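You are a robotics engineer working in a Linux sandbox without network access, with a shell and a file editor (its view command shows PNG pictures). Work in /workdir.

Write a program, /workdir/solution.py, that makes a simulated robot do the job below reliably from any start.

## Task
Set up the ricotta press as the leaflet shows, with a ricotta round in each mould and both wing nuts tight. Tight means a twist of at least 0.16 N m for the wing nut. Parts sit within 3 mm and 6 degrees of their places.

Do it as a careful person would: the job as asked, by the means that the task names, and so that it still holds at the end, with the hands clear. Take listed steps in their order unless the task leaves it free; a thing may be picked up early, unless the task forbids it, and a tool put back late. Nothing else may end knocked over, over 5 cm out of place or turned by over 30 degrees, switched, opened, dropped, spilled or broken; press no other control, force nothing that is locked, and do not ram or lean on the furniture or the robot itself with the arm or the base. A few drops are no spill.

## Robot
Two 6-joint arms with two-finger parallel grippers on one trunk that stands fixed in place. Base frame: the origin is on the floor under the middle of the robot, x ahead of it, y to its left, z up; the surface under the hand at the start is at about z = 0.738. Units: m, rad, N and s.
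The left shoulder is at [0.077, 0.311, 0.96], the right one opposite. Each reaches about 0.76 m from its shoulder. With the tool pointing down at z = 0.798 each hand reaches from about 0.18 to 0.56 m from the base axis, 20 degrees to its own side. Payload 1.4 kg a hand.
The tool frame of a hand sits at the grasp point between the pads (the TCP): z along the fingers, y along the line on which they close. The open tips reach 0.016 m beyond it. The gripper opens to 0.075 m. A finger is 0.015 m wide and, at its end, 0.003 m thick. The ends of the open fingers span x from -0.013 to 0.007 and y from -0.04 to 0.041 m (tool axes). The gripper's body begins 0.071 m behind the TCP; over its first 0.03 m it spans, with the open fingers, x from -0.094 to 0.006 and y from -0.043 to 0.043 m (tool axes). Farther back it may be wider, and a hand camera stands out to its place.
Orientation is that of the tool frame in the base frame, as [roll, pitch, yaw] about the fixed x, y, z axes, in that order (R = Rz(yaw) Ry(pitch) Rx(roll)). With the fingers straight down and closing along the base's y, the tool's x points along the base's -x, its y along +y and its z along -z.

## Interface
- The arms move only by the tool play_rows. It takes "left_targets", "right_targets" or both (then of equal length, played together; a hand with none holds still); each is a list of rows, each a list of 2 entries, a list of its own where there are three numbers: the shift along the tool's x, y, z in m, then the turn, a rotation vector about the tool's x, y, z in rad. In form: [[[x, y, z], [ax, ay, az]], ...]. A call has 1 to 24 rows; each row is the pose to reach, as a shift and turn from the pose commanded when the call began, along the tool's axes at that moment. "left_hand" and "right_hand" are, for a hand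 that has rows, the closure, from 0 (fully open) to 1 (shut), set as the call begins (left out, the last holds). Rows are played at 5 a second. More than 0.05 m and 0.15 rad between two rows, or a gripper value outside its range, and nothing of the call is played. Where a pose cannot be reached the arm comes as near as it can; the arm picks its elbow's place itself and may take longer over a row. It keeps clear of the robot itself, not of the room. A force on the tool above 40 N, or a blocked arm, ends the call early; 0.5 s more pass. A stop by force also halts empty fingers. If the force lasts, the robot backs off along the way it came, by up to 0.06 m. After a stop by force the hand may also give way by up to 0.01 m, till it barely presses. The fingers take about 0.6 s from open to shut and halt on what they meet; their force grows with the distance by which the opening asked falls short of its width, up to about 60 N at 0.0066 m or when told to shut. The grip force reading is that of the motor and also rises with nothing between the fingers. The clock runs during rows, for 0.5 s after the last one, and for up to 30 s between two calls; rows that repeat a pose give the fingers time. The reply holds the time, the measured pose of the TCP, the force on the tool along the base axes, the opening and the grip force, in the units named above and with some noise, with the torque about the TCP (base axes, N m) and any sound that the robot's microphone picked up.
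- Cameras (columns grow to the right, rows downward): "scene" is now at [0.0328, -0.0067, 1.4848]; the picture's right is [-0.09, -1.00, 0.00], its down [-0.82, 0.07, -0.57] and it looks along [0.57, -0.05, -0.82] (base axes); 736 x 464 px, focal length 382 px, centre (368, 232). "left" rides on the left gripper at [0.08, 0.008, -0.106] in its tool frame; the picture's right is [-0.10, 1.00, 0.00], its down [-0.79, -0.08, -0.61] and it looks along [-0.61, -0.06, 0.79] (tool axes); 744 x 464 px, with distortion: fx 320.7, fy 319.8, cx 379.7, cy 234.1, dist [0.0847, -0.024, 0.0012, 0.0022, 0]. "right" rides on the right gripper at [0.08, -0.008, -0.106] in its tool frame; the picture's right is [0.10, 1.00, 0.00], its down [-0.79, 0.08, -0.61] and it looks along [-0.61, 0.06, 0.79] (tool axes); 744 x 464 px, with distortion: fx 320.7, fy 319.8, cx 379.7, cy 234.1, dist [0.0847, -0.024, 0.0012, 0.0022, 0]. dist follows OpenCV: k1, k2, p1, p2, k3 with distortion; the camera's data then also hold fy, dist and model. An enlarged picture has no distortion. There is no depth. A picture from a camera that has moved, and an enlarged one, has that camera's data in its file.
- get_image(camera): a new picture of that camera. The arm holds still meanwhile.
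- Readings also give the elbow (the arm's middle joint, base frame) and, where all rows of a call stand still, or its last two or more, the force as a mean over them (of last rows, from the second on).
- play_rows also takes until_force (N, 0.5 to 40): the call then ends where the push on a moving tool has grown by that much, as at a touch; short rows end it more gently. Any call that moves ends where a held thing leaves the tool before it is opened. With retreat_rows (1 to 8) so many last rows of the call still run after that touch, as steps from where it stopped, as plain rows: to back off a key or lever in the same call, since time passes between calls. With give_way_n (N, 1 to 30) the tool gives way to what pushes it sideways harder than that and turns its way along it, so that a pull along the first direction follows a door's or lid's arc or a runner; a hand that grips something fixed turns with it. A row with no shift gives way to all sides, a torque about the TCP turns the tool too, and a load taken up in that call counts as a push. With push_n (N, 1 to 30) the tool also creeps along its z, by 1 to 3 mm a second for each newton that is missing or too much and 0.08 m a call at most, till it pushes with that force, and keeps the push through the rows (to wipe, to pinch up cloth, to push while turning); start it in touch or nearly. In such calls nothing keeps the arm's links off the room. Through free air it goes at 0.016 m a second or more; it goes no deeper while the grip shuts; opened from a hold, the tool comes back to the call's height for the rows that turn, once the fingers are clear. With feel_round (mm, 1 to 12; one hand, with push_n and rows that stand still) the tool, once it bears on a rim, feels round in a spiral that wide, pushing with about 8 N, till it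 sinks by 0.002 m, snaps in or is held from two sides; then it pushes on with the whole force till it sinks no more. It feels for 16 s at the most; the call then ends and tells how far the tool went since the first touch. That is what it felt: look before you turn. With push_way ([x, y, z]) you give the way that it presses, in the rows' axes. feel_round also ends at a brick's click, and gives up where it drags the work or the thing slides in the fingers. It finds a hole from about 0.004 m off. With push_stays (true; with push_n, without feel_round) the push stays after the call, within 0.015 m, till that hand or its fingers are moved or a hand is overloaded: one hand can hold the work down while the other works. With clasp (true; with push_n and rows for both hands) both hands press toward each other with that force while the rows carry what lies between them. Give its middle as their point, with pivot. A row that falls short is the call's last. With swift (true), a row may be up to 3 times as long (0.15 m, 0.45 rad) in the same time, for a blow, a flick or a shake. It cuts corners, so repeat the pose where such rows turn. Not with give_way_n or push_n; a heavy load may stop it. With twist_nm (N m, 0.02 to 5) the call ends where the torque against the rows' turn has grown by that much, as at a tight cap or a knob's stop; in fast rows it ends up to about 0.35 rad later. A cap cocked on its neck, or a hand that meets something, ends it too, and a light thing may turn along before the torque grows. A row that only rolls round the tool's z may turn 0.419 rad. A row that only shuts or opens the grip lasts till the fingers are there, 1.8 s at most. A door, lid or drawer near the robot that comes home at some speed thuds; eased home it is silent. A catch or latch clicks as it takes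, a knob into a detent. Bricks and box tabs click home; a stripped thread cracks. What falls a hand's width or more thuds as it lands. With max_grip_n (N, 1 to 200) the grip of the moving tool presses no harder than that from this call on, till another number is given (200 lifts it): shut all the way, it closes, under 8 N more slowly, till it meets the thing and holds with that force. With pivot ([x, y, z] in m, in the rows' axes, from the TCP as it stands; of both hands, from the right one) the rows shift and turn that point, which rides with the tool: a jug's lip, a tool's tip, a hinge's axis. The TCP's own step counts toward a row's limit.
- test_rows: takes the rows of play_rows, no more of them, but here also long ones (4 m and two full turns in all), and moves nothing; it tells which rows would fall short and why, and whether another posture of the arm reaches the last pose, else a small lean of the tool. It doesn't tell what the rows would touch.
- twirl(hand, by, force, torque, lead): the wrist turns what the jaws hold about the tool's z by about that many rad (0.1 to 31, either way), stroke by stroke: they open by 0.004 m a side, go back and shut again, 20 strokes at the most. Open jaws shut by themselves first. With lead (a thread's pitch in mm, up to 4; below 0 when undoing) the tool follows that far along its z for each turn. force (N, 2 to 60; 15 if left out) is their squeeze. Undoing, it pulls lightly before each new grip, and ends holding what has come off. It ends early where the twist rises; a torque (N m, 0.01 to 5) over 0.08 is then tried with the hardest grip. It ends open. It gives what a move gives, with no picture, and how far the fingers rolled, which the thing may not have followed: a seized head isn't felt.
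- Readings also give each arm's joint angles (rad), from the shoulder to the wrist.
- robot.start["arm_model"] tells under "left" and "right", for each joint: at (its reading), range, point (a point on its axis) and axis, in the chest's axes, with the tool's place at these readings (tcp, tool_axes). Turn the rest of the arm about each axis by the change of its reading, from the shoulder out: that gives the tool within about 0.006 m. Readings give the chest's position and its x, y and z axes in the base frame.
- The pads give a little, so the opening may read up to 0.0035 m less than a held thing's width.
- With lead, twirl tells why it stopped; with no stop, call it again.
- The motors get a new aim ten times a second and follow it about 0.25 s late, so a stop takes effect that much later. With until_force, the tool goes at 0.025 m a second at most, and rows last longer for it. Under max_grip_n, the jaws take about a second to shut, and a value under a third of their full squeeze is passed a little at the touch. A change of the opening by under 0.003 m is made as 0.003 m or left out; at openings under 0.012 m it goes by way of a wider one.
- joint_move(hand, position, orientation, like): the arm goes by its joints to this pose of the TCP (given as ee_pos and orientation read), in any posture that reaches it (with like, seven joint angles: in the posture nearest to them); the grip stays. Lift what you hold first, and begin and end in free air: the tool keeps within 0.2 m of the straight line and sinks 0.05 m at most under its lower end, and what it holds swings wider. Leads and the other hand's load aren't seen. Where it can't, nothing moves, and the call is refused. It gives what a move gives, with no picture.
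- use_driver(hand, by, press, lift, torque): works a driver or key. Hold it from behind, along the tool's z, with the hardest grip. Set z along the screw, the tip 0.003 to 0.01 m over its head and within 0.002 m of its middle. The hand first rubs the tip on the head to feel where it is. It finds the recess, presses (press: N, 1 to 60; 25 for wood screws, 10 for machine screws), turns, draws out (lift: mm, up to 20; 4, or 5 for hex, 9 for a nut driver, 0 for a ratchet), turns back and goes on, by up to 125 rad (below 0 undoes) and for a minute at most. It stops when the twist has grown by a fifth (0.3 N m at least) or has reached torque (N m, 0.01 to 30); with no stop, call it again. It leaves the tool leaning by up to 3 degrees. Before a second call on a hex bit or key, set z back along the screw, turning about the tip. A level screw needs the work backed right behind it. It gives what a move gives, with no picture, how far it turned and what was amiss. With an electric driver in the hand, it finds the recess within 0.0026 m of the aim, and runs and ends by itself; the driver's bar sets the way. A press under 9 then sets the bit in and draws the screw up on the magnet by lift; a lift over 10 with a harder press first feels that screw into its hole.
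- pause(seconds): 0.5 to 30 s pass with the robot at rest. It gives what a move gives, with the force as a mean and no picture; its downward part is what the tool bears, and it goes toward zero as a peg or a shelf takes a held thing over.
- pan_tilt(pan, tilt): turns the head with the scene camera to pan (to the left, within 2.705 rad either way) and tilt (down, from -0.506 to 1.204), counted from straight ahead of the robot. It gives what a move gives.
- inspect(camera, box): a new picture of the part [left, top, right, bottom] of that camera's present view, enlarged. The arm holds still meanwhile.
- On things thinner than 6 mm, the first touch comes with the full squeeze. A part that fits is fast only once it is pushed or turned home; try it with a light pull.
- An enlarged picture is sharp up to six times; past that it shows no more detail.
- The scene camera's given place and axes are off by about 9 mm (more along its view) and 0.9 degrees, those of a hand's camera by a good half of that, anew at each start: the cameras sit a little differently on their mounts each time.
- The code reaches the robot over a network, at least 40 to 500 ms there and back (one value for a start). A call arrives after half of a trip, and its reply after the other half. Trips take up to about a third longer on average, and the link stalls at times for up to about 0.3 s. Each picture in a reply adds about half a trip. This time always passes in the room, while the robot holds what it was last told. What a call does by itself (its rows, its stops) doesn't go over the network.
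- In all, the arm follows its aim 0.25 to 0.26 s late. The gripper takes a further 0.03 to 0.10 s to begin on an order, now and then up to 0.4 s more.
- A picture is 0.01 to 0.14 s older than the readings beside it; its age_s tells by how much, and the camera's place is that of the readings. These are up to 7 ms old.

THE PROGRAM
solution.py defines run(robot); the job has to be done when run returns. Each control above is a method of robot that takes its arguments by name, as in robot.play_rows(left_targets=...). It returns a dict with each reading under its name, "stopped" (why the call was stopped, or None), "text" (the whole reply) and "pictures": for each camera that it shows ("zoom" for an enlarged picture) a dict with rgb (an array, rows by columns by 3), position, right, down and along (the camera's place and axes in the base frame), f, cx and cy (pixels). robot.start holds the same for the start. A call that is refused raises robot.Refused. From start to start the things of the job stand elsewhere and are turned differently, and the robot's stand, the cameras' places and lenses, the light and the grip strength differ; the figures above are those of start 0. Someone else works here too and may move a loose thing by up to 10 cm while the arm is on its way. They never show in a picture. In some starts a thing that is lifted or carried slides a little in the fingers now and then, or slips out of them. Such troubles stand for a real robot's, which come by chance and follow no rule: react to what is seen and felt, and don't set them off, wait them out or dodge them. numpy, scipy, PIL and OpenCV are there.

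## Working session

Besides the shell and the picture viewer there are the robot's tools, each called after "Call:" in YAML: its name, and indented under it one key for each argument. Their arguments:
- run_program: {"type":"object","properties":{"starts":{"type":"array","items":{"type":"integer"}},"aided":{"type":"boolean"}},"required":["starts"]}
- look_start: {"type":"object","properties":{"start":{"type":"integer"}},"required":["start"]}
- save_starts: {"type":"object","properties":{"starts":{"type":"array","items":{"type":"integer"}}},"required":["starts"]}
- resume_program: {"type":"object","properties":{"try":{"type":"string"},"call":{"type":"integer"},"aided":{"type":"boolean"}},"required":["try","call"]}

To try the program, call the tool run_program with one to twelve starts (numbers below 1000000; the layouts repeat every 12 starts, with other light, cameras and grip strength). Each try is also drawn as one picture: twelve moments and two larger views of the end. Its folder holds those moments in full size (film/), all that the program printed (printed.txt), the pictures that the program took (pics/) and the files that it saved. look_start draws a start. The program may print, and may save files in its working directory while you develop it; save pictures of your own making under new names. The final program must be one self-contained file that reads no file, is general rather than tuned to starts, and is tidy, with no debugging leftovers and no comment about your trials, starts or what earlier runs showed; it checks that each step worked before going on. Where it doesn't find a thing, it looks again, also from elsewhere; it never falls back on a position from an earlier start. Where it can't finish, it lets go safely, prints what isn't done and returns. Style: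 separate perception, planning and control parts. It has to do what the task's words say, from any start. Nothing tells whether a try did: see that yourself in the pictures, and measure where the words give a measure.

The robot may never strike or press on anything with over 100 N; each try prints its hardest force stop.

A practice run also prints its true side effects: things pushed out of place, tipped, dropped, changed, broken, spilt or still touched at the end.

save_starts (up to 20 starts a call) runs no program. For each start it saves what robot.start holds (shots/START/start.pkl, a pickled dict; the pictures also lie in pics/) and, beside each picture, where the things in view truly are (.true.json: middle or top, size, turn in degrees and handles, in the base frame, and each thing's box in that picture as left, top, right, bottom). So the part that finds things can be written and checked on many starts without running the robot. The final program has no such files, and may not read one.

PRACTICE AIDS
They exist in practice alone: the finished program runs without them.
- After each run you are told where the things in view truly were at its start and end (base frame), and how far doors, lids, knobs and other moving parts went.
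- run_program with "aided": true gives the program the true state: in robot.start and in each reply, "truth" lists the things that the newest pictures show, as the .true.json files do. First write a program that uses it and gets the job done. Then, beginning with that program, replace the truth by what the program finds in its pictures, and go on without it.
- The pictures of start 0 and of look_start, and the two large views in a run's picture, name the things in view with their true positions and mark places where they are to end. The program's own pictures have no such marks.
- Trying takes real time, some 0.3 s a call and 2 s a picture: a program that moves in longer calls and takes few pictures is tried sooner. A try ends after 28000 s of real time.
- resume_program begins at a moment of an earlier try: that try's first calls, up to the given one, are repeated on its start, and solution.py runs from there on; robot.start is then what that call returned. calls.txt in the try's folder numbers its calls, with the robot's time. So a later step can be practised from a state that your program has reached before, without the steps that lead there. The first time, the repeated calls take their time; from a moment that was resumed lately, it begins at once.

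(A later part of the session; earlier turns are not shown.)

View /workdir/runs/002_start0/pics/003_zoom.png

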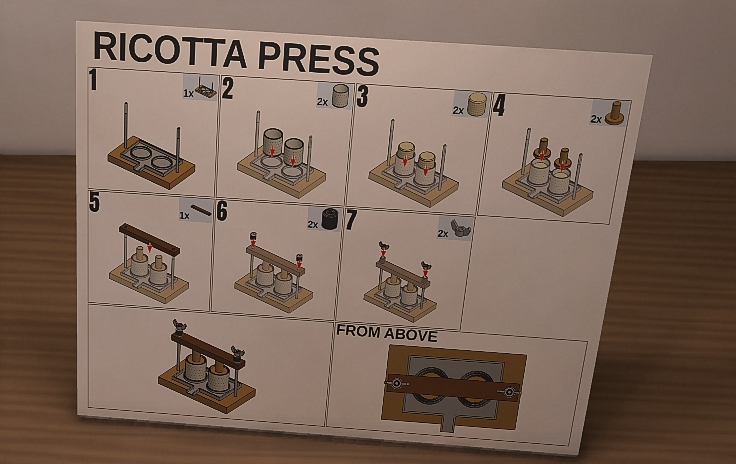

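View /workdir/runs/002_start0/pics/004_zoom.png

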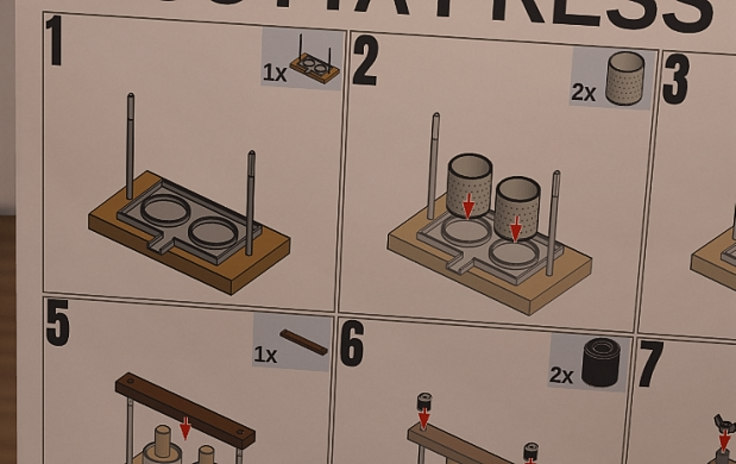

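View /workdir/runs/002_start0/pics/005_zoom.png

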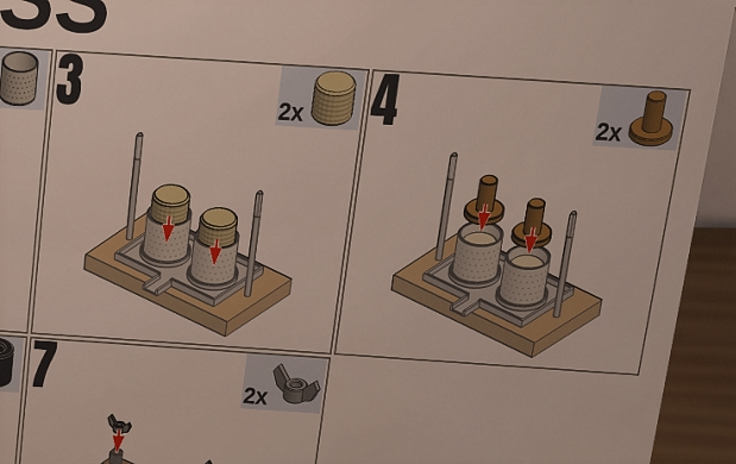

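View /workdir/runs/002_start0/pics/006_zoom.png

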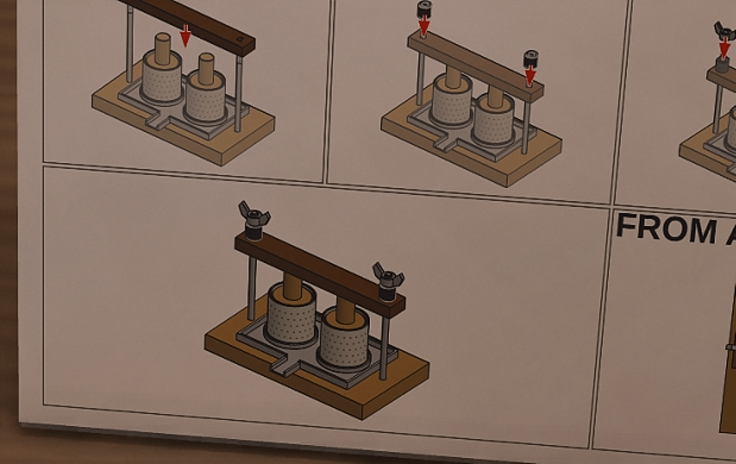

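View /workdir/runs/002_start0/pics/007_zoom.png

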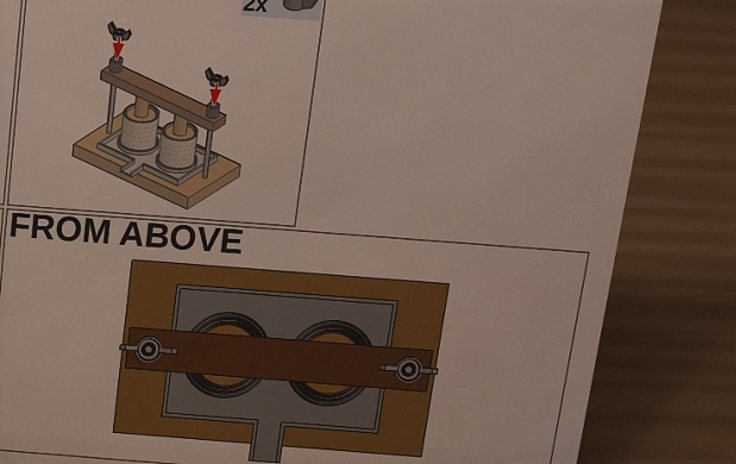

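View /workdir/runs/002_start0/pics/008_zoom.png

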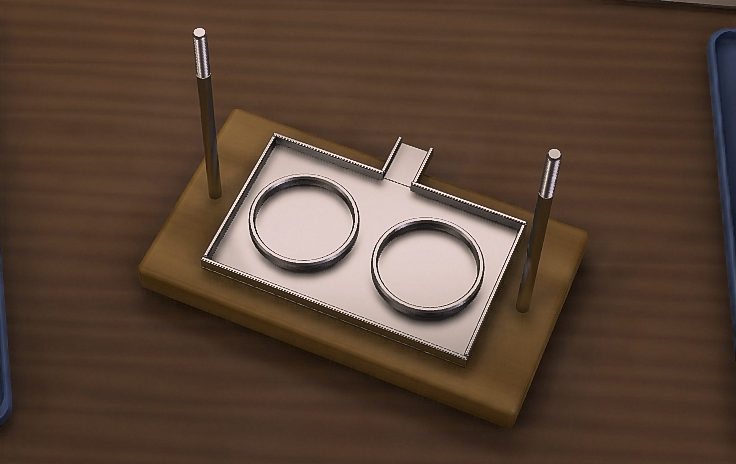

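View /workdir/runs/002_start0/pics/009_zoom.png

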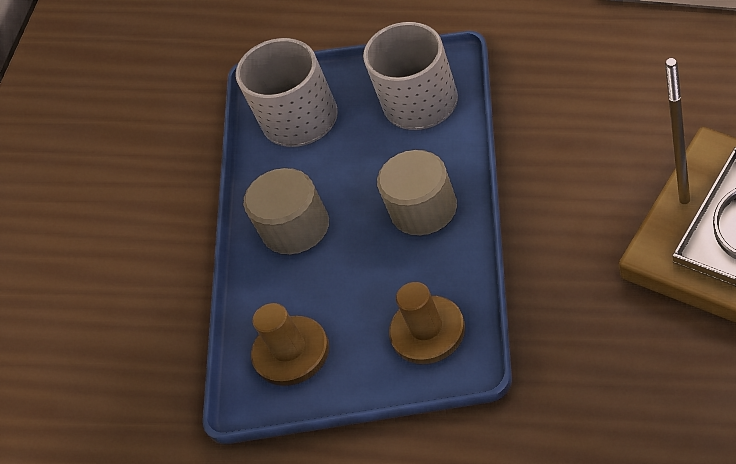

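View /workdir/runs/002_start0/pics/010_zoom.png

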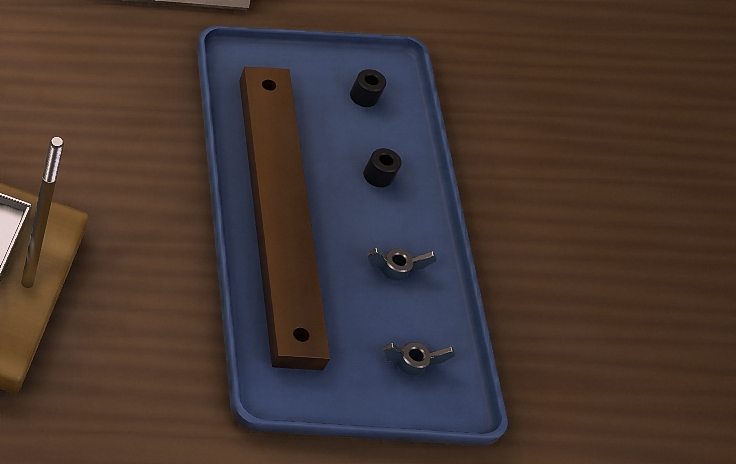

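View /workdir/runs/002_start0/film.png

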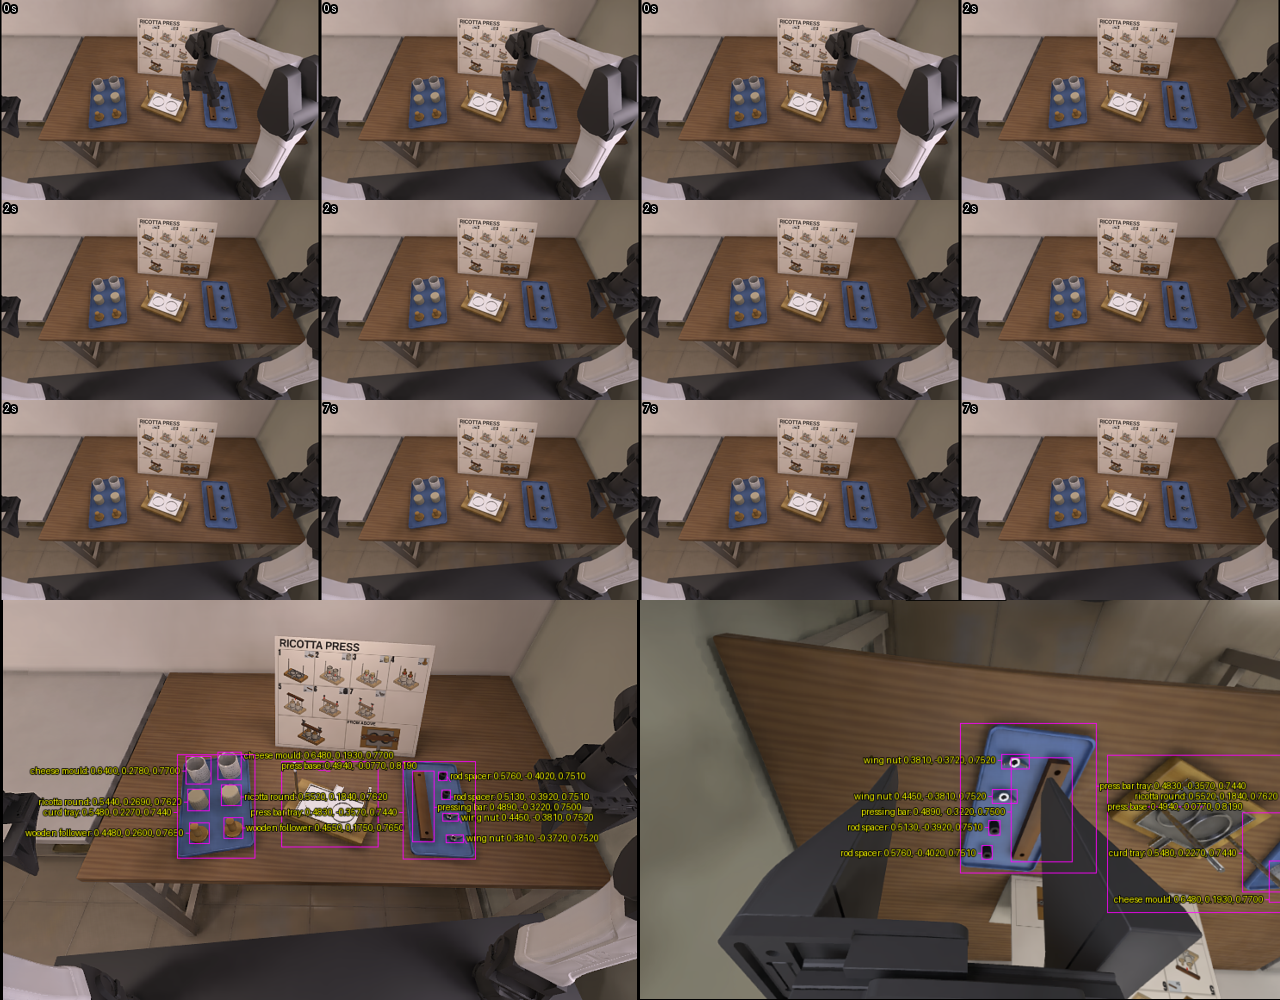

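```bash
cd /workdir; cat > /tmp/m.py <<'EOF'
import pickle, json, numpy as np, cv2
ims=[]
for i in range(12):
    s=pickle.load(open(f'shots/{i}/start.pkl','rb'))
    im=s['pictures']['scene']['rgb'][:,:,::-1].copy()
    cv2.putText(im,str(i),(10,30),0,1,(0,255,255),2)
    ims.append(im)
    print('---',i, s['left_ee_pos'], s['right_ee_pos'], s['head pan, tilt'], s['pictures']['scene']['position'], s['pictures']['scene']['f'], s['pictures']['left']['f'],s['pictures']['right']['f'])
    seen={}
    for c in ['scene','left','right']:
        for t in json.load(open(f'shots/{i}/pics/000_{c}.true.json'))['things']:
            seen[(t['name'],tuple(t['centre']))]=t
    for k in sorted(seen):
        t=seen[k]
        print('   ',t['name'],t['centre'],t['size'],t['yaw'],t['tilt'],t['foot_top_z'])
for k in range(2):
    g=np.vstack([np.hstack(ims[k*6+j*2:k*6+j*2+2]) for j in range(3)])
    cv2.imwrite(f'/tmp/all{k}.png',g)
EOF
python3 /tmp/m.py
```

```text
--- 0 [0.2629, 0.4595, 0.9978] [0.3509, -0.1778, 0.9648] [-0.086, 0.963] [ 0.0328 -0.0067  1.4848] 382.1 320.7 320.7
    cheese mould [0.64, 0.278, 0.77] [0.054, 0.054, 0.055] -85.0 0 [0.742, 0.797]
    cheese mould [0.648, 0.193, 0.77] [0.054, 0.054, 0.055] -85.0 0 [0.742, 0.797]
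    curd tray [0.548, 0.227, 0.744] [0.186, 0.305, 0.012] -85.0 0 [0.738, 0.75]
    press bar tray [0.483, -0.357, 0.744] [0.152, 0.296, 0.013] -99.0 0 [0.738, 0.751]
    press base [0.494, -0.077, 0.819] [0.222, 0.139, 0.161] 61.0 0 [0.738, 0.899]
    pressing bar [0.489, -0.322, 0.75] [0.214, 0.03, 0.015] -9.0 0 [0.742, 0.757]
    ricotta round [0.544, 0.269, 0.762] [0.045, 0.045, 0.041] -85.0 0 [0.742, 0.783]
    ricotta round [0.552, 0.184, 0.762] [0.045, 0.045, 0.041] -85.0 0 [0.742, 0.783]
    rod spacer [0.513, -0.392, 0.751] [0.018, 0.018, 0.018] -99.0 0 [0.742, 0.761]
    rod spacer [0.576, -0.402, 0.751] [0.018, 0.018, 0.018] -99.0 0 [0.742, 0.761]
    wing nut [0.381, -0.372, 0.752] [0.041, 0.017, 0.02] -99.0 0 [0.742, 0.762]
    wing nut [0.445, -0.381, 0.752] [0.041, 0.017, 0.02] -99.0 0 [0.742, 0.762]
    wooden follower [0.448, 0.26, 0.765] [0.047, 0.047, 0.046] -85.0 0 [0.742, 0.788]
    wooden follower [0.455, 0.175, 0.765] [0.047, 0.047, 0.046] -85.0 0 [0.742, 0.788]
--- 1 [0.2294, 0.4954, 1.0072] [0.2665, -0.0716, 1.003] [-0.112, 0.894] [ 0.0374 -0.0093  1.4906] 293.7 320.7 320.7
    cheese mould [0.606, 0.247, 0.777] [0.061, 0.061, 0.063] -90.0 0 [0.745, 0.808]
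    cheese mould [0.606, 0.34, 0.777] [0.061, 0.061, 0.063] -90.0 0 [0.745, 0.808]
    curd tray [0.507, 0.293, 0.747] [0.201, 0.314, 0.012] -90.0 0 [0.741, 0.753]
    press bar tray [0.472, -0.243, 0.747] [0.145, 0.307, 0.011] -106.0 0 [0.741, 0.752]
    press base [0.501, 0.029, 0.833] [0.252, 0.158, 0.184] -78.0 0 [0.741, 0.925]
    pressing bar [0.481, -0.21, 0.753] [0.244, 0.034, 0.017] -16.0 0 [0.745, 0.762]
    ricotta round [0.507, 0.247, 0.768] [0.052, 0.052, 0.046] -90.0 0 [0.745, 0.791]
    ricotta round [0.507, 0.34, 0.768] [0.052, 0.052, 0.046] -90.0 0 [0.745, 0.791]
    rod spacer [0.499, -0.281, 0.755] [0.021, 0.021, 0.021] -106.0 0 [0.745, 0.766]
    rod spacer [0.563, -0.299, 0.755] [0.021, 0.021, 0.021] -106.0 0 [0.745, 0.766]
    wing nut [0.366, -0.242, 0.757] [0.046, 0.019, 0.023] -106.0 0 [0.745, 0.768]
    wing nut [0.43, -0.261, 0.757] [0.046, 0.019, 0.023] -106.0 0 [0.745, 0.768]
    wooden follower [0.408, 0.247, 0.772] [0.053, 0.053, 0.053] -90.0 0 [0.745, 0.798]
    wooden follower [0.408, 0.34, 0.772] [0.053, 0.053, 0.053] -90.0 0 [0.745, 0.798]
--- 2 [0.2424, 0.4837, 0.9741] [0.2785, -0.4384, 0.9713] [-0.19, 0.878] [ 0.0374 -0.0161  1.4919] 290.6 320.7 320.7
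    cheese mould [0.637, 0.197, 0.782] [0.061, 0.061, 0.064] -110.0 0 [0.75, 0.814]
    cheese mould [0.667, 0.278, 0.782] [0.061, 0.061, 0.064] -110.0 0 [0.75, 0.814]
    curd tray [0.558, 0.273, 0.752] [0.187, 0.317, 0.012] -110.0 0 [0.746, 0.758]
    press bar tray [0.521, -0.278, 0.752] [0.155, 0.298, 0.011] -86.0 0 [0.746, 0.757]
    press base [0.535, -0.015, 0.839] [0.254, 0.159, 0.185] 149.0 0 [0.746, 0.931]
    pressing bar [0.518, -0.242, 0.758] [0.246, 0.034, 0.017] 4.0 0 [0.75, 0.767]
    ricotta round [0.543, 0.232, 0.773] [0.052, 0.052, 0.047] -110.0 0 [0.75, 0.797]
    ricotta round [0.573, 0.313, 0.773] [0.052, 0.052, 0.047] -110.0 0 [0.75, 0.797]
    rod spacer [0.558, -0.307, 0.76] [0.021, 0.021, 0.021] -86.0 0 [0.75, 0.771]
    rod spacer [0.622, -0.302, 0.76] [0.021, 0.021, 0.021] -86.0 0 [0.75, 0.771]
    wing nut [0.424, -0.316, 0.761] [0.047, 0.019, 0.023] -86.0 0 [0.75, 0.773]
    wing nut [0.488, -0.311, 0.761] [0.047, 0.019, 0.023] -86.0 0 [0.75, 0.773]
    wooden follower [0.449, 0.267, 0.776] [0.053, 0.053, 0.053] -110.0 0 [0.75, 0.803]
    wooden follower [0.479, 0.348, 0.776] [0.053, 0.053, 0.053] -110.0 0 [0.75, 0.803]
--- 3 [0.224, 0.5008, 1.0118] [0.2664, -0.0603, 0.9715] [-0.089, 1.007] [ 0.0298 -0.0068  1.4815] 372.1 320.7 320.7
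    cheese mould [0.562, 0.254, 0.778] [0.062, 0.062, 0.064] -103.0 0 [0.746, 0.81]
    cheese mould [0.581, 0.341, 0.778] [0.062, 0.062, 0.064] -103.0 0 [0.746, 0.81]
    curd tray [0.481, 0.318, 0.748] [0.195, 0.292, 0.012] -103.0 0 [0.742, 0.754]
    press bar tray [0.444, -0.247, 0.748] [0.143, 0.32, 0.012] -102.0 0 [0.742, 0.754]
    press base [0.453, 0.01, 0.836] [0.257, 0.16, 0.187] 71.0 0 [0.742, 0.929]
    pressing bar [0.451, -0.214, 0.755] [0.248, 0.034, 0.017] -12.0 0 [0.746, 0.763]
    ricotta round [0.471, 0.274, 0.77] [0.052, 0.052, 0.047] -103.0 0 [0.746, 0.793]
    ricotta round [0.491, 0.362, 0.77] [0.052, 0.052, 0.047] -103.0 0 [0.746, 0.793]
    rod spacer [0.474, -0.283, 0.757] [0.021, 0.021, 0.021] -102.0 0 [0.746, 0.767]
    rod spacer [0.542, -0.298, 0.757] [0.021, 0.021, 0.021] -102.0 0 [0.746, 0.767]
    wing nut [0.334, -0.252, 0.758] [0.047, 0.019, 0.024] -102.0 0 [0.746, 0.77]
    wing nut [0.401, -0.267, 0.758] [0.047, 0.019, 0.024] -102.0 0 [0.746, 0.77]
    wooden follower [0.381, 0.295, 0.773] [0.054, 0.054, 0.053] -103.0 0 [0.746, 0.8]
    wooden follower [0.401, 0.382, 0.773] [0.054, 0.054, 0.053] -103.0 0 [0.746, 0.8]
--- 4 [0.1819, 0.5289, 0.9753] [0.3108, -0.3733, 0.9731] [0.353, 0.965] [0.0282 0.0273 1.4847] 359.2 320.7 320.7
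    cheese mould [0.564, 0.367, 0.783] [0.058, 0.058, 0.06] -99.0 0 [0.752, 0.813]
    cheese mould [0.58, 0.46, 0.783] [0.058, 0.058, 0.06] -99.0 0 [0.752, 0.813]
    curd tray [0.482, 0.428, 0.754] [0.204, 0.287, 0.012] -99.0 0 [0.748, 0.76]
    press bar tray [0.539, -0.143, 0.754] [0.156, 0.316, 0.012] -84.0 0 [0.748, 0.76]
    press base [0.509, 0.125, 0.836] [0.242, 0.151, 0.176] -51.0 0 [0.748, 0.924]
    pressing bar [0.536, -0.107, 0.76] [0.234, 0.032, 0.016] 6.0 0 [0.752, 0.768]
    ricotta round [0.475, 0.382, 0.774] [0.049, 0.049, 0.044] -99.0 0 [0.752, 0.797]
    ricotta round [0.49, 0.475, 0.774] [0.049, 0.049, 0.044] -99.0 0 [0.752, 0.797]
    rod spacer [0.579, -0.171, 0.762] [0.02, 0.02, 0.02] -84.0 0 [0.752, 0.772]
    rod spacer [0.647, -0.164, 0.762] [0.02, 0.02, 0.02] -84.0 0 [0.752, 0.772]
    wing nut [0.437, -0.185, 0.763] [0.044, 0.018, 0.022] -84.0 0 [0.752, 0.774]
    wing nut [0.505, -0.178, 0.763] [0.044, 0.018, 0.022] -84.0 0 [0.752, 0.774]
    wooden follower [0.385, 0.397, 0.777] [0.051, 0.051, 0.05] -99.0 0 [0.752, 0.803]
    wooden follower [0.4, 0.489, 0.777] [0.051, 0.051, 0.05] -99.0 0 [0.752, 0.803]
--- 5 [0.2443, 0.4859, 0.9579] [0.2787, -0.4385, 0.9573] [0.218, 0.937] [0.0331 0.0175 1.487 ] 373.7 320.7 320.7
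    cheese mould [0.628, 0.196, 0.765] [0.056, 0.056, 0.058] -90.0 0 [0.736, 0.794]
    cheese mould [0.628, 0.295, 0.765] [0.056, 0.056, 0.058] -90.0 0 [0.736, 0.794]
    curd tray [0.536, 0.245, 0.738] [0.215, 0.289, 0.011] -90.0 0 [0.732, 0.744]
    press bar tray [0.467, -0.27, 0.738] [0.142, 0.301, 0.012] -90.0 0 [0.732, 0.744]
    press base [0.471, 0.001, 0.816] [0.231, 0.144, 0.168] 20.0 0 [0.732, 0.9]
    pressing bar [0.466, -0.237, 0.744] [0.223, 0.031, 0.015] 0.0 0 [0.736, 0.752]
    ricotta round [0.536, 0.196, 0.757] [0.047, 0.047, 0.042] -90.0 0 [0.736, 0.778]
    ricotta round [0.536, 0.295, 0.757] [0.047, 0.047, 0.042] -90.0 0 [0.736, 0.778]
    rod spacer [0.502, -0.299, 0.746] [0.019, 0.019, 0.019] -90.0 0 [0.736, 0.756]
    rod spacer [0.567, -0.298, 0.746] [0.019, 0.019, 0.019] -90.0 0 [0.736, 0.756]
    wing nut [0.367, -0.299, 0.747] [0.042, 0.017, 0.021] -90.0 0 [0.736, 0.757]
    wing nut [0.432, -0.299, 0.747] [0.042, 0.017, 0.021] -90.0 0 [0.736, 0.757]
    wooden follower [0.445, 0.196, 0.76] [0.048, 0.048, 0.048] -90.0 0 [0.736, 0.784]
    wooden follower [0.445, 0.294, 0.76] [0.048, 0.048, 0.048] -90.0 0 [0.736, 0.784]
--- 6 [0.2685, 0.4537, 0.9621] [0.3019, -0.1394, 1.0054] [-0.066, 0.969] [ 0.0326 -0.0052  1.4844] 352.8 320.7 320.7
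    cheese mould [0.616, 0.129, 0.771] [0.061, 0.061, 0.063] -94.0 0 [0.739, 0.803]
    cheese mould [0.623, 0.221, 0.771] [0.061, 0.061, 0.063] -94.0 0 [0.739, 0.803]
    curd tray [0.525, 0.182, 0.742] [0.202, 0.301, 0.012] -94.0 0 [0.735, 0.748]
    press bar tray [0.472, -0.359, 0.742] [0.141, 0.296, 0.013] -92.0 0 [0.735, 0.748]
    press base [0.493, -0.075, 0.827] [0.252, 0.158, 0.184] -102.0 0 [0.735, 0.919]
    pressing bar [0.473, -0.326, 0.748] [0.244, 0.034, 0.017] -2.0 0 [0.739, 0.756]
    ricotta round [0.521, 0.135, 0.763] [0.052, 0.052, 0.046] -94.0 0 [0.739, 0.786]
    ricotta round [0.528, 0.228, 0.763] [0.052, 0.052, 0.046] -94.0 0 [0.739, 0.786]
    rod spacer [0.505, -0.389, 0.75] [0.021, 0.021, 0.021] -92.0 0 [0.739, 0.76]
    rod spacer [0.569, -0.391, 0.75] [0.021, 0.021, 0.021] -92.0 0 [0.739, 0.76]
    wing nut [0.372, -0.384, 0.751] [0.046, 0.019, 0.023] -92.0 0 [0.739, 0.763]
    wing nut [0.436, -0.386, 0.751] [0.046, 0.019, 0.023] -92.0 0 [0.739, 0.763]
    wooden follower [0.426, 0.142, 0.766] [0.053, 0.053, 0.053] -94.0 0 [0.739, 0.792]
    wooden follower [0.433, 0.234, 0.766] [0.053, 0.053, 0.053] -94.0 0 [0.739, 0.792]
--- 7 [0.3094, 0.1227, 0.9614] [0.279, -0.1827, 1.0073] [-0.056, 1.007] [ 0.03   -0.0042  1.4816] 369.1 320.7 320.7
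    cheese mould [0.569, 0.13, 0.768] [0.061, 0.061, 0.063] -92.0 0 [0.736, 0.8]
    cheese mould [0.572, 0.218, 0.768] [0.061, 0.061, 0.063] -92.0 0 [0.736, 0.8]
    curd tray [0.476, 0.178, 0.738] [0.191, 0.299, 0.012] -92.0 0 [0.732, 0.744]
    press bar tray [0.42, -0.35, 0.739] [0.158, 0.309, 0.013] -90.0 0 [0.732, 0.745]
    press base [0.447, -0.099, 0.825] [0.254, 0.159, 0.184] 166.0 0 [0.732, 0.917]
    pressing bar [0.42, -0.313, 0.745] [0.245, 0.034, 0.017] 0.0 0 [0.737, 0.754]
    ricotta round [0.474, 0.134, 0.76] [0.052, 0.052, 0.046] -92.0 0 [0.736, 0.783]
    ricotta round [0.477, 0.221, 0.76] [0.052, 0.052, 0.046] -92.0 0 [0.736, 0.783]
    rod spacer [0.456, -0.381, 0.747] [0.021, 0.021, 0.021] -90.0 0 [0.737, 0.758]
    rod spacer [0.523, -0.381, 0.747] [0.021, 0.021, 0.021] -90.0 0 [0.737, 0.758]
    wing nut [0.317, -0.382, 0.748] [0.046, 0.019, 0.023] -90.0 0 [0.737, 0.76]
    wing nut [0.384, -0.381, 0.748] [0.046, 0.019, 0.023] -90.0 0 [0.737, 0.76]
    wooden follower [0.38, 0.137, 0.763] [0.053, 0.053, 0.053] -92.0 0 [0.736, 0.789]
    wooden follower [0.383, 0.225, 0.763] [0.053, 0.053, 0.053] -92.0 0 [0.736, 0.789]
--- 8 [0.269, 0.458, 0.9758] [0.2987, -0.1489, 0.9752] [-0.271, 0.976] [ 0.0295 -0.021   1.4839] 380.2 320.7 320.7
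    cheese mould [0.605, 0.147, 0.782] [0.061, 0.061, 0.063] -95.0 0 [0.751, 0.814]
    cheese mould [0.613, 0.244, 0.782] [0.061, 0.061, 0.063] -95.0 0 [0.751, 0.814]
    curd tray [0.517, 0.202, 0.753] [0.212, 0.291, 0.011] -95.0 0 [0.747, 0.758]
    press bar tray [0.447, -0.357, 0.753] [0.142, 0.301, 0.013] -86.0 0 [0.747, 0.76]
    press base [0.488, -0.076, 0.839] [0.252, 0.157, 0.183] 92.0 0 [0.747, 0.93]
    pressing bar [0.444, -0.324, 0.76] [0.244, 0.034, 0.017] 4.0 0 [0.751, 0.768]
    ricotta round [0.513, 0.154, 0.774] [0.051, 0.051, 0.046] -95.0 0 [0.751, 0.797]
    ricotta round [0.521, 0.251, 0.774] [0.051, 0.051, 0.046] -95.0 0 [0.751, 0.797]
    rod spacer [0.484, -0.383, 0.762] [0.021, 0.021, 0.021] -86.0 0 [0.751, 0.772]
    rod spacer [0.549, -0.378, 0.762] [0.021, 0.021, 0.021] -86.0 0 [0.751, 0.772]
    wing nut [0.349, -0.392, 0.763] [0.046, 0.019, 0.023] -86.0 0 [0.751, 0.774]
    wing nut [0.414, -0.388, 0.763] [0.046, 0.019, 0.023] -86.0 0 [0.751, 0.774]
    wooden follower [0.421, 0.161, 0.777] [0.053, 0.053, 0.052] -95.0 0 [0.751, 0.803]
    wooden follower [0.429, 0.258, 0.777] [0.053, 0.053, 0.052] -95.0 0 [0.751, 0.803]
--- 9 [0.2561, 0.4714, 0.9768] [0.2562, -0.0904, 1.0042] [-0.054, 0.981] [ 0.0319 -0.0042  1.4835] 365.7 320.7 320.7
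    cheese mould [0.572, 0.187, 0.785] [0.061, 0.061, 0.063] -91.0 0 [0.754, 0.817]
    cheese mould [0.574, 0.279, 0.785] [0.061, 0.061, 0.063] -91.0 0 [0.754, 0.817]
    curd tray [0.474, 0.235, 0.755] [0.201, 0.314, 0.011] -91.0 0 [0.75, 0.761]
    press bar tray [0.478, -0.297, 0.756] [0.149, 0.297, 0.012] -98.0 0 [0.75, 0.762]
    press base [0.482, -0.056, 0.842] [0.253, 0.158, 0.184] -96.0 0 [0.75, 0.934]
    pressing bar [0.483, -0.263, 0.762] [0.244, 0.034, 0.017] -8.0 0 [0.754, 0.771]
    ricotta round [0.473, 0.189, 0.777] [0.052, 0.052, 0.046] -91.0 0 [0.754, 0.8]
    ricotta round [0.475, 0.282, 0.777] [0.052, 0.052, 0.046] -91.0 0 [0.754, 0.8]
    rod spacer [0.509, -0.331, 0.764] [0.021, 0.021, 0.021] -98.0 0 [0.754, 0.775]
    rod spacer [0.572, -0.34, 0.764] [0.021, 0.021, 0.021] -98.0 0 [0.754, 0.775]
    wing nut [0.376, -0.313, 0.765] [0.046, 0.019, 0.023] -98.0 0 [0.754, 0.777]
    wing nut [0.44, -0.322, 0.765] [0.046, 0.019, 0.023] -98.0 0 [0.754, 0.777]
    wooden follower [0.374, 0.191, 0.78] [0.053, 0.053, 0.053] -91.0 0 [0.754, 0.806]
    wooden follower [0.376, 0.284, 0.78] [0.053, 0.053, 0.053] -91.0 0 [0.754, 0.806]
--- 10 [0.368, 0.2331, 0.9592] [0.2657, -0.0558, 0.9602] [0.218, 1.021] [0.0272 0.0163 1.4805] 291.8 320.7 320.7
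    cheese mould [0.525, 0.372, 0.766] [0.057, 0.057, 0.059] -86.0 0 [0.737, 0.795]
    cheese mould [0.532, 0.276, 0.766] [0.057, 0.057, 0.059] -86.0 0 [0.737, 0.795]
    curd tray [0.438, 0.318, 0.739] [0.21, 0.288, 0.013] -86.0 0 [0.732, 0.745]
    leaflet [0.75, 0.1, 0.865] [0.42, 0.193, 0.265] -80.0 0 [0.732, 0.998]
    press bar tray [0.484, -0.252, 0.738] [0.15, 0.317, 0.012] -89.0 0 [0.732, 0.744]
    press base [0.471, 0.014, 0.818] [0.235, 0.147, 0.171] -62.0 0 [0.732, 0.904]
    pressing bar [0.483, -0.217, 0.744] [0.228, 0.031, 0.016] 1.0 0 [0.736, 0.752]
    ricotta round [0.434, 0.366, 0.758] [0.048, 0.048, 0.043] -86.0 0 [0.737, 0.78]
    ricotta round [0.441, 0.27, 0.758] [0.048, 0.048, 0.043] -86.0 0 [0.737, 0.78]
    rod spacer [0.522, -0.281, 0.746] [0.02, 0.02, 0.02] -89.0 0 [0.736, 0.756]
    rod spacer [0.59, -0.279, 0.746] [0.02, 0.02, 0.02] -89.0 0 [0.736, 0.756]
    wing nut [0.379, -0.284, 0.747] [0.043, 0.018, 0.022] -89.0 0 [0.736, 0.758]
    wing nut [0.448, -0.282, 0.747] [0.043, 0.018, 0.022] -89.0 0 [0.736, 0.758]
    wooden follower [0.343, 0.359, 0.761] [0.049, 0.049, 0.049] -86.0 0 [0.737, 0.786]
    wooden follower [0.35, 0.263, 0.761] [0.049, 0.049, 0.049] -86.0 0 [0.737, 0.786]
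--- 11 [0.2877, 0.4276, 0.9652] [0.3334, -0.2121, 0.968] [-0.415, 1.101] [ 0.0169 -0.0278  1.4747] 339.0 320.7 320.7
    cheese mould [0.583, 0.065, 0.775] [0.062, 0.062, 0.065] -107.0 0 [0.742, 0.807]
    cheese mould [0.608, 0.149, 0.775] [0.062, 0.062, 0.065] -107.0 0 [0.742, 0.807]
    curd tray [0.503, 0.135, 0.744] [0.191, 0.303, 0.011] -107.0 0 [0.739, 0.75]
    press bar tray [0.455, -0.415, 0.744] [0.15, 0.278, 0.011] -94.0 0 [0.739, 0.75]
    press base [0.566, -0.177, 0.833] [0.258, 0.161, 0.188] -102.0 0 [0.739, 0.927]
    pressing bar [0.458, -0.38, 0.751] [0.25, 0.034, 0.017] -4.0 0 [0.742, 0.76]
    ricotta round [0.491, 0.093, 0.766] [0.053, 0.053, 0.047] -107.0 0 [0.742, 0.79]
    ricotta round [0.516, 0.177, 0.766] [0.053, 0.053, 0.047] -107.0 0 [0.742, 0.79]
    rod spacer [0.485, -0.447, 0.753] [0.022, 0.022, 0.022] -94.0 0 [0.742, 0.764]
    rod spacer [0.545, -0.452, 0.753] [0.022, 0.022, 0.022] -94.0 0 [0.742, 0.764]
    wing nut [0.36, -0.438, 0.754] [0.047, 0.019, 0.024] -94.0 0 [0.742, 0.766]
    wing nut [0.42, -0.442, 0.754] [0.047, 0.019, 0.024] -94.0 0 [0.742, 0.766]
    wooden follower [0.399, 0.12, 0.769] [0.054, 0.054, 0.054] -107.0 0 [0.742, 0.796]
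    wooden follower [0.424, 0.205, 0.769] [0.054, 0.054, 0.054] -107.0 0 [0.742, 0.796]
```

View /tmp/all0.png

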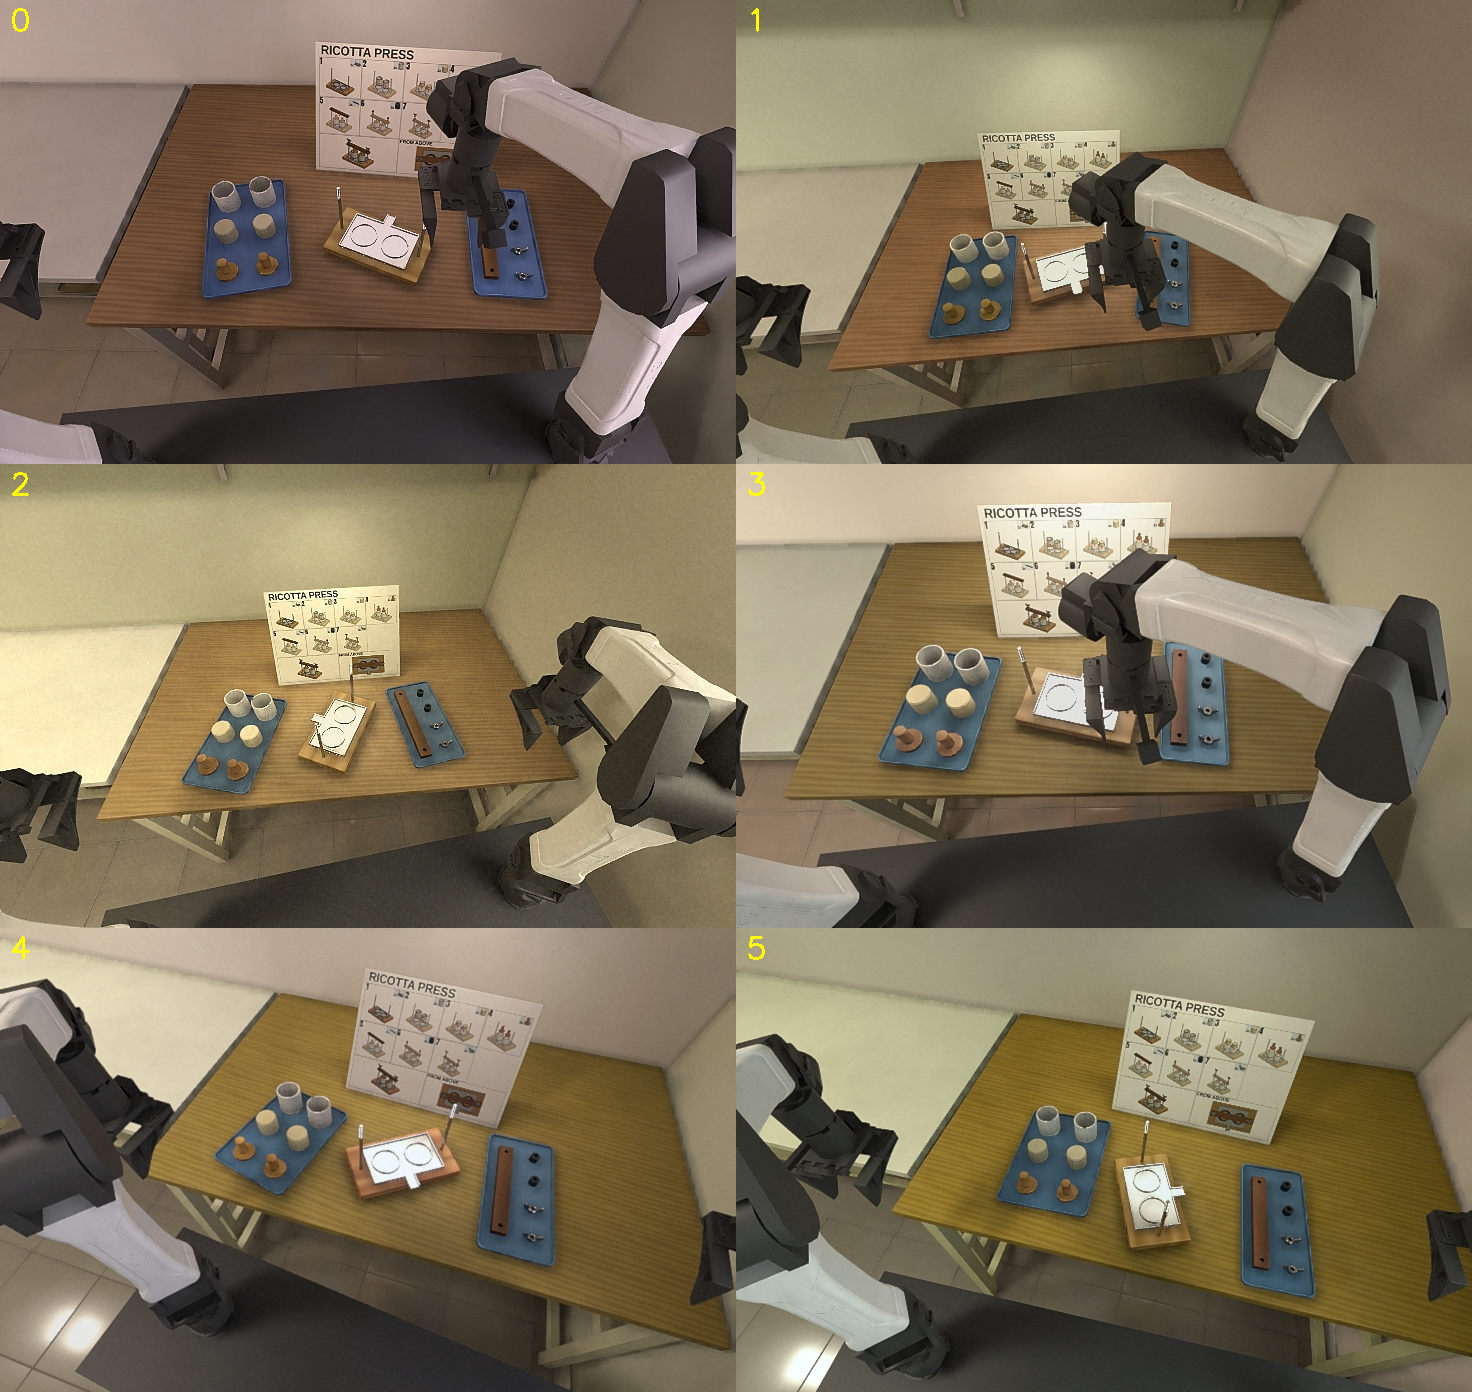

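View /tmp/all1.png

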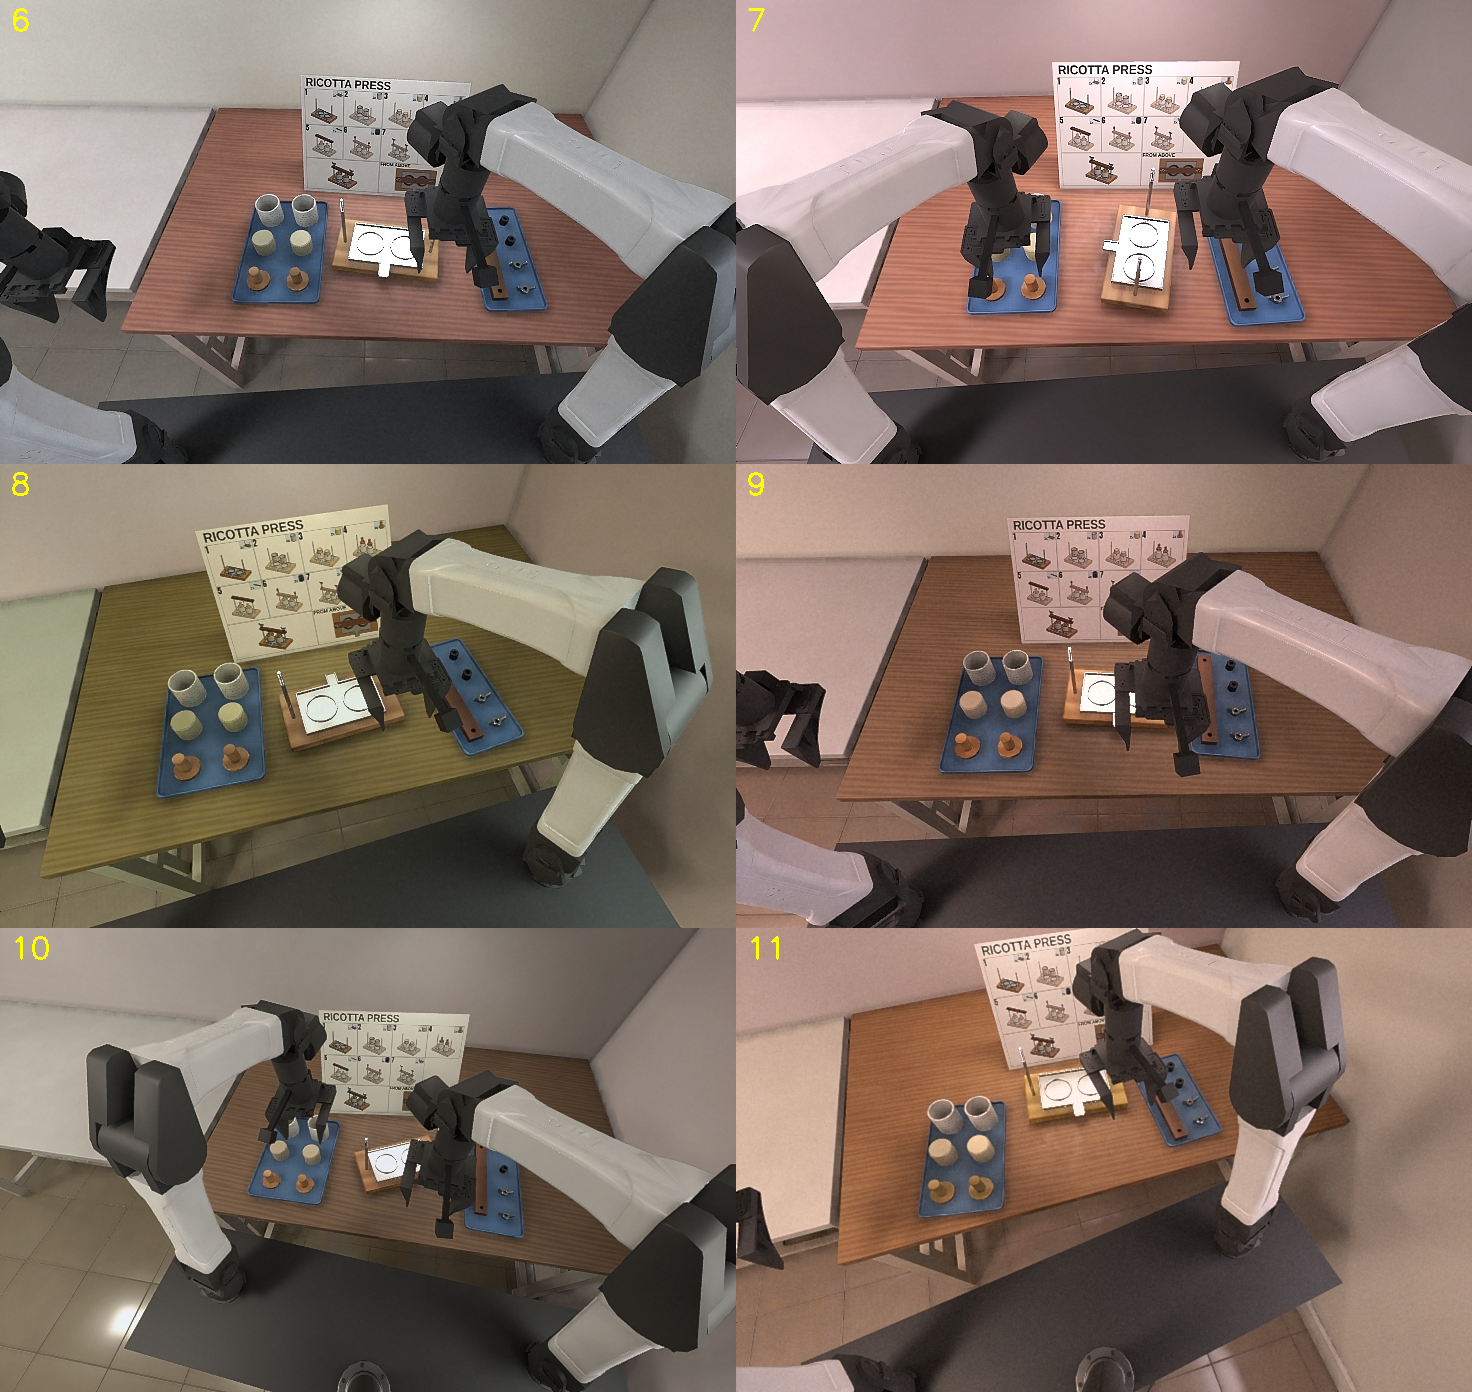

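```bash
mkdir -p /workdir/dev; cd /workdir; cat > dev/kin0.py <<'EOF'
import pickle, numpy as np
from scipy.spatial.transform import Rotation as Rot
np.set_printoptions(precision=4,suppress=True,linewidth=160)
for st in (0,5):
  s=pickle.load(open(f'shots/{st}/start.pkl','rb'))
  for side in ('left','right'):
    m=s['arm_model'][side]
    at=np.array(m['at']);P=np.array(m['point']);A=np.array(m['axis'])
    # zero posture
    def fk(q):
        R=np.eye(3);t=np.zeros(3);pts=[];ax=[]
        for i in range(7):
            pts.append(R@P[i]+t);ax.append(R@A[i])
            if i==2: continue
            a=A[i]/np.linalg.norm(A[i])
            r=Rot.from_rotvec(a*(q[i]-at[i])).as_matrix()
            t=R@(P[i]-r@P[i])+t;R=R@r
        return np.array(pts),np.array(ax),R@np.array(m['tcp'])+t,R@np.array(m['tool_axes']).T
    for q in ([0,0,0,np.pi/2,np.pi/2,np.pi/2,0],):
        p,a,t,R=fk(q)
        print(side,q);print(np.hstack([p,a]));print(t);print(R)
    print(m['range'])
EOF
python3 dev/kin0.py; which gcc g++ cc; python3 -c "
import numpy,scipy,cv2,PIL;print(numpy.__version__,scipy.__version__,cv2.__version__,PIL.__version__)
import importlib
for m in ['matplotlib','torch','numba','sklearn','mujoco','skimage']:
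    try: importlib.import_module(m);print(m,'ok')
    except Exception as e: print(m,'no')"
```

```text
left [0, 0, 0, 1.5707963267948966, 1.5707963267948966, 1.5707963267948966, 0]
[[ 0.06    0.3    -0.0409  0.      0.     -1.    ]
 [ 0.08    0.3    -0.     -0.0001  1.      0.    ]
 [ 0.08    0.3    -0.      0.      0.      0.    ]
 [ 0.08    0.3     0.264  -0.0001  1.      0.    ]
 [ 0.325   0.2999  0.324  -0.0001  1.      0.    ]
 [ 0.3645  0.3     0.25    1.      0.     -0.0002]
 [ 0.325   0.3     0.2146  0.0002  0.0001  1.    ]]
[0.2809 0.3    0.0837]
[[-1.     -0.0001 -0.0002]
 [-0.0001  1.     -0.0001]
 [ 0.0001 -0.0001 -1.    ]]
[[-2.58309, 3.01942], [-1.53589, 2.05949], [0.0, 0.0], [0.03491, 3.05433], [-1.53589, 1.53589], [0.03491, 3.10669], [-2.05949, 2.05949]]
right [0, 0, 0, 1.5707963267948966, 1.5707963267948966, 1.5707963267948966, 0]
[[ 0.06   -0.3    -0.0409  0.      0.      1.    ]
 [ 0.08   -0.3     0.      0.0001  1.      0.    ]
 [ 0.08   -0.3     0.      0.      0.      0.    ]
 [ 0.08   -0.3     0.264   0.0001  1.      0.    ]
 [ 0.325  -0.3     0.324   0.0001  1.     -0.    ]
 [ 0.3645 -0.3     0.25   -1.      0.0001 -0.0001]
 [ 0.325  -0.3     0.2147  0.0001 -0.     -1.    ]]
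[ 0.281  -0.3     0.0837]
[[-1.      0.0001  0.0001]
 [ 0.0001  1.     -0.    ]
 [-0.0001  0.     -1.    ]]
[[-2.58309, 3.01942], [-1.53589, 2.05949], [0.0, 0.0], [0.03491, 3.05433], [-1.53589, 1.53589], [0.03491, 3.10669], [-2.05949, 2.05949]]
left [0, 0, 0, 1.5707963267948966, 1.5707963267948966, 1.5707963267948966, 0]
[[ 0.06    0.3    -0.0409  0.      0.     -1.    ]
 [ 0.0801  0.3    -0.      0.0001  1.      0.    ]
 [ 0.0801  0.3    -0.      0.      0.      0.    ]
 [ 0.08    0.3     0.264   0.0001  1.     -0.    ]
 [ 0.325   0.3     0.324   0.0001  1.     -0.    ]
 [ 0.3645  0.3     0.2501  1.     -0.0001  0.    ]
 [ 0.325   0.3     0.2147 -0.0001  0.      1.    ]]
[0.281  0.3    0.0837]
[[-1.      0.0001  0.0001]
 [ 0.0001  1.     -0.    ]
 [-0.0001 -0.     -1.    ]]
[[-2.58309, 3.01942], [-1.53589, 2.05949], [0.0, 0.0], [0.03491, 3.05433], [-1.53589, 1.53589], [0.03491, 3.10669], [-2.05949, 2.05949]]
right [0, 0, 0, 1.5707963267948966, 1.5707963267948966, 1.5707963267948966, 0]
[[ 0.06   -0.3    -0.0409  0.      0.      1.    ]
 [ 0.0799 -0.3     0.      0.0001  1.      0.    ]
 [ 0.0799 -0.3     0.      0.      0.      0.    ]
 [ 0.08   -0.3     0.264   0.0001  1.      0.    ]
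 [ 0.325  -0.3     0.324   0.0001  1.      0.    ]
 [ 0.3645 -0.3     0.25   -1.      0.0001 -0.    ]
 [ 0.325  -0.3     0.2147  0.0001 -0.0001 -1.0001]]
[ 0.2809 -0.3     0.0837]
[[-1.      0.0001  0.0001]
 [ 0.0001  1.     -0.0001]
 [-0.     -0.0001 -1.0001]]
[[-2.58309, 3.01942], [-1.53589, 2.05949], [0.0, 0.0], [0.03491, 3.05433], [-1.53589, 1.53589], [0.03491, 3.10669], [-2.05949, 2.05949]]
2.3.5 1.16.1 4.12.0 12.3.0
matplotlib no
torch no
numba no
sklearn no
mujoco ok
skimage nowhich: no gcc in (/usr/local/sbin:/usr/local/bin:/usr/sbin:/usr/bin:/sbin:/bin)
which: no g++ in (/usr/local/sbin:/usr/local/bin:/usr/sbin:/usr/bin:/sbin:/bin)
which: no cc in (/usr/local/sbin:/usr/local/bin:/usr/sbin:/usr/bin:/sbin:/bin)
```

Call:
save_starts:
  starts: [12,13,14,23]

```text
shots/12: start.pkl, pics/000_scene.true.json, pics/000_right.true.json, pics/000_left.true.json
shots/13: start.pkl, pics/000_scene.true.json, pics/000_right.true.json, pics/000_left.true.json
shots/14: start.pkl, pics/000_scene.true.json, pics/000_right.true.json, pics/000_left.true.json
shots/23: start.pkl, pics/000_scene.true.json, pics/000_right.true.json, pics/000_left.true.json
```

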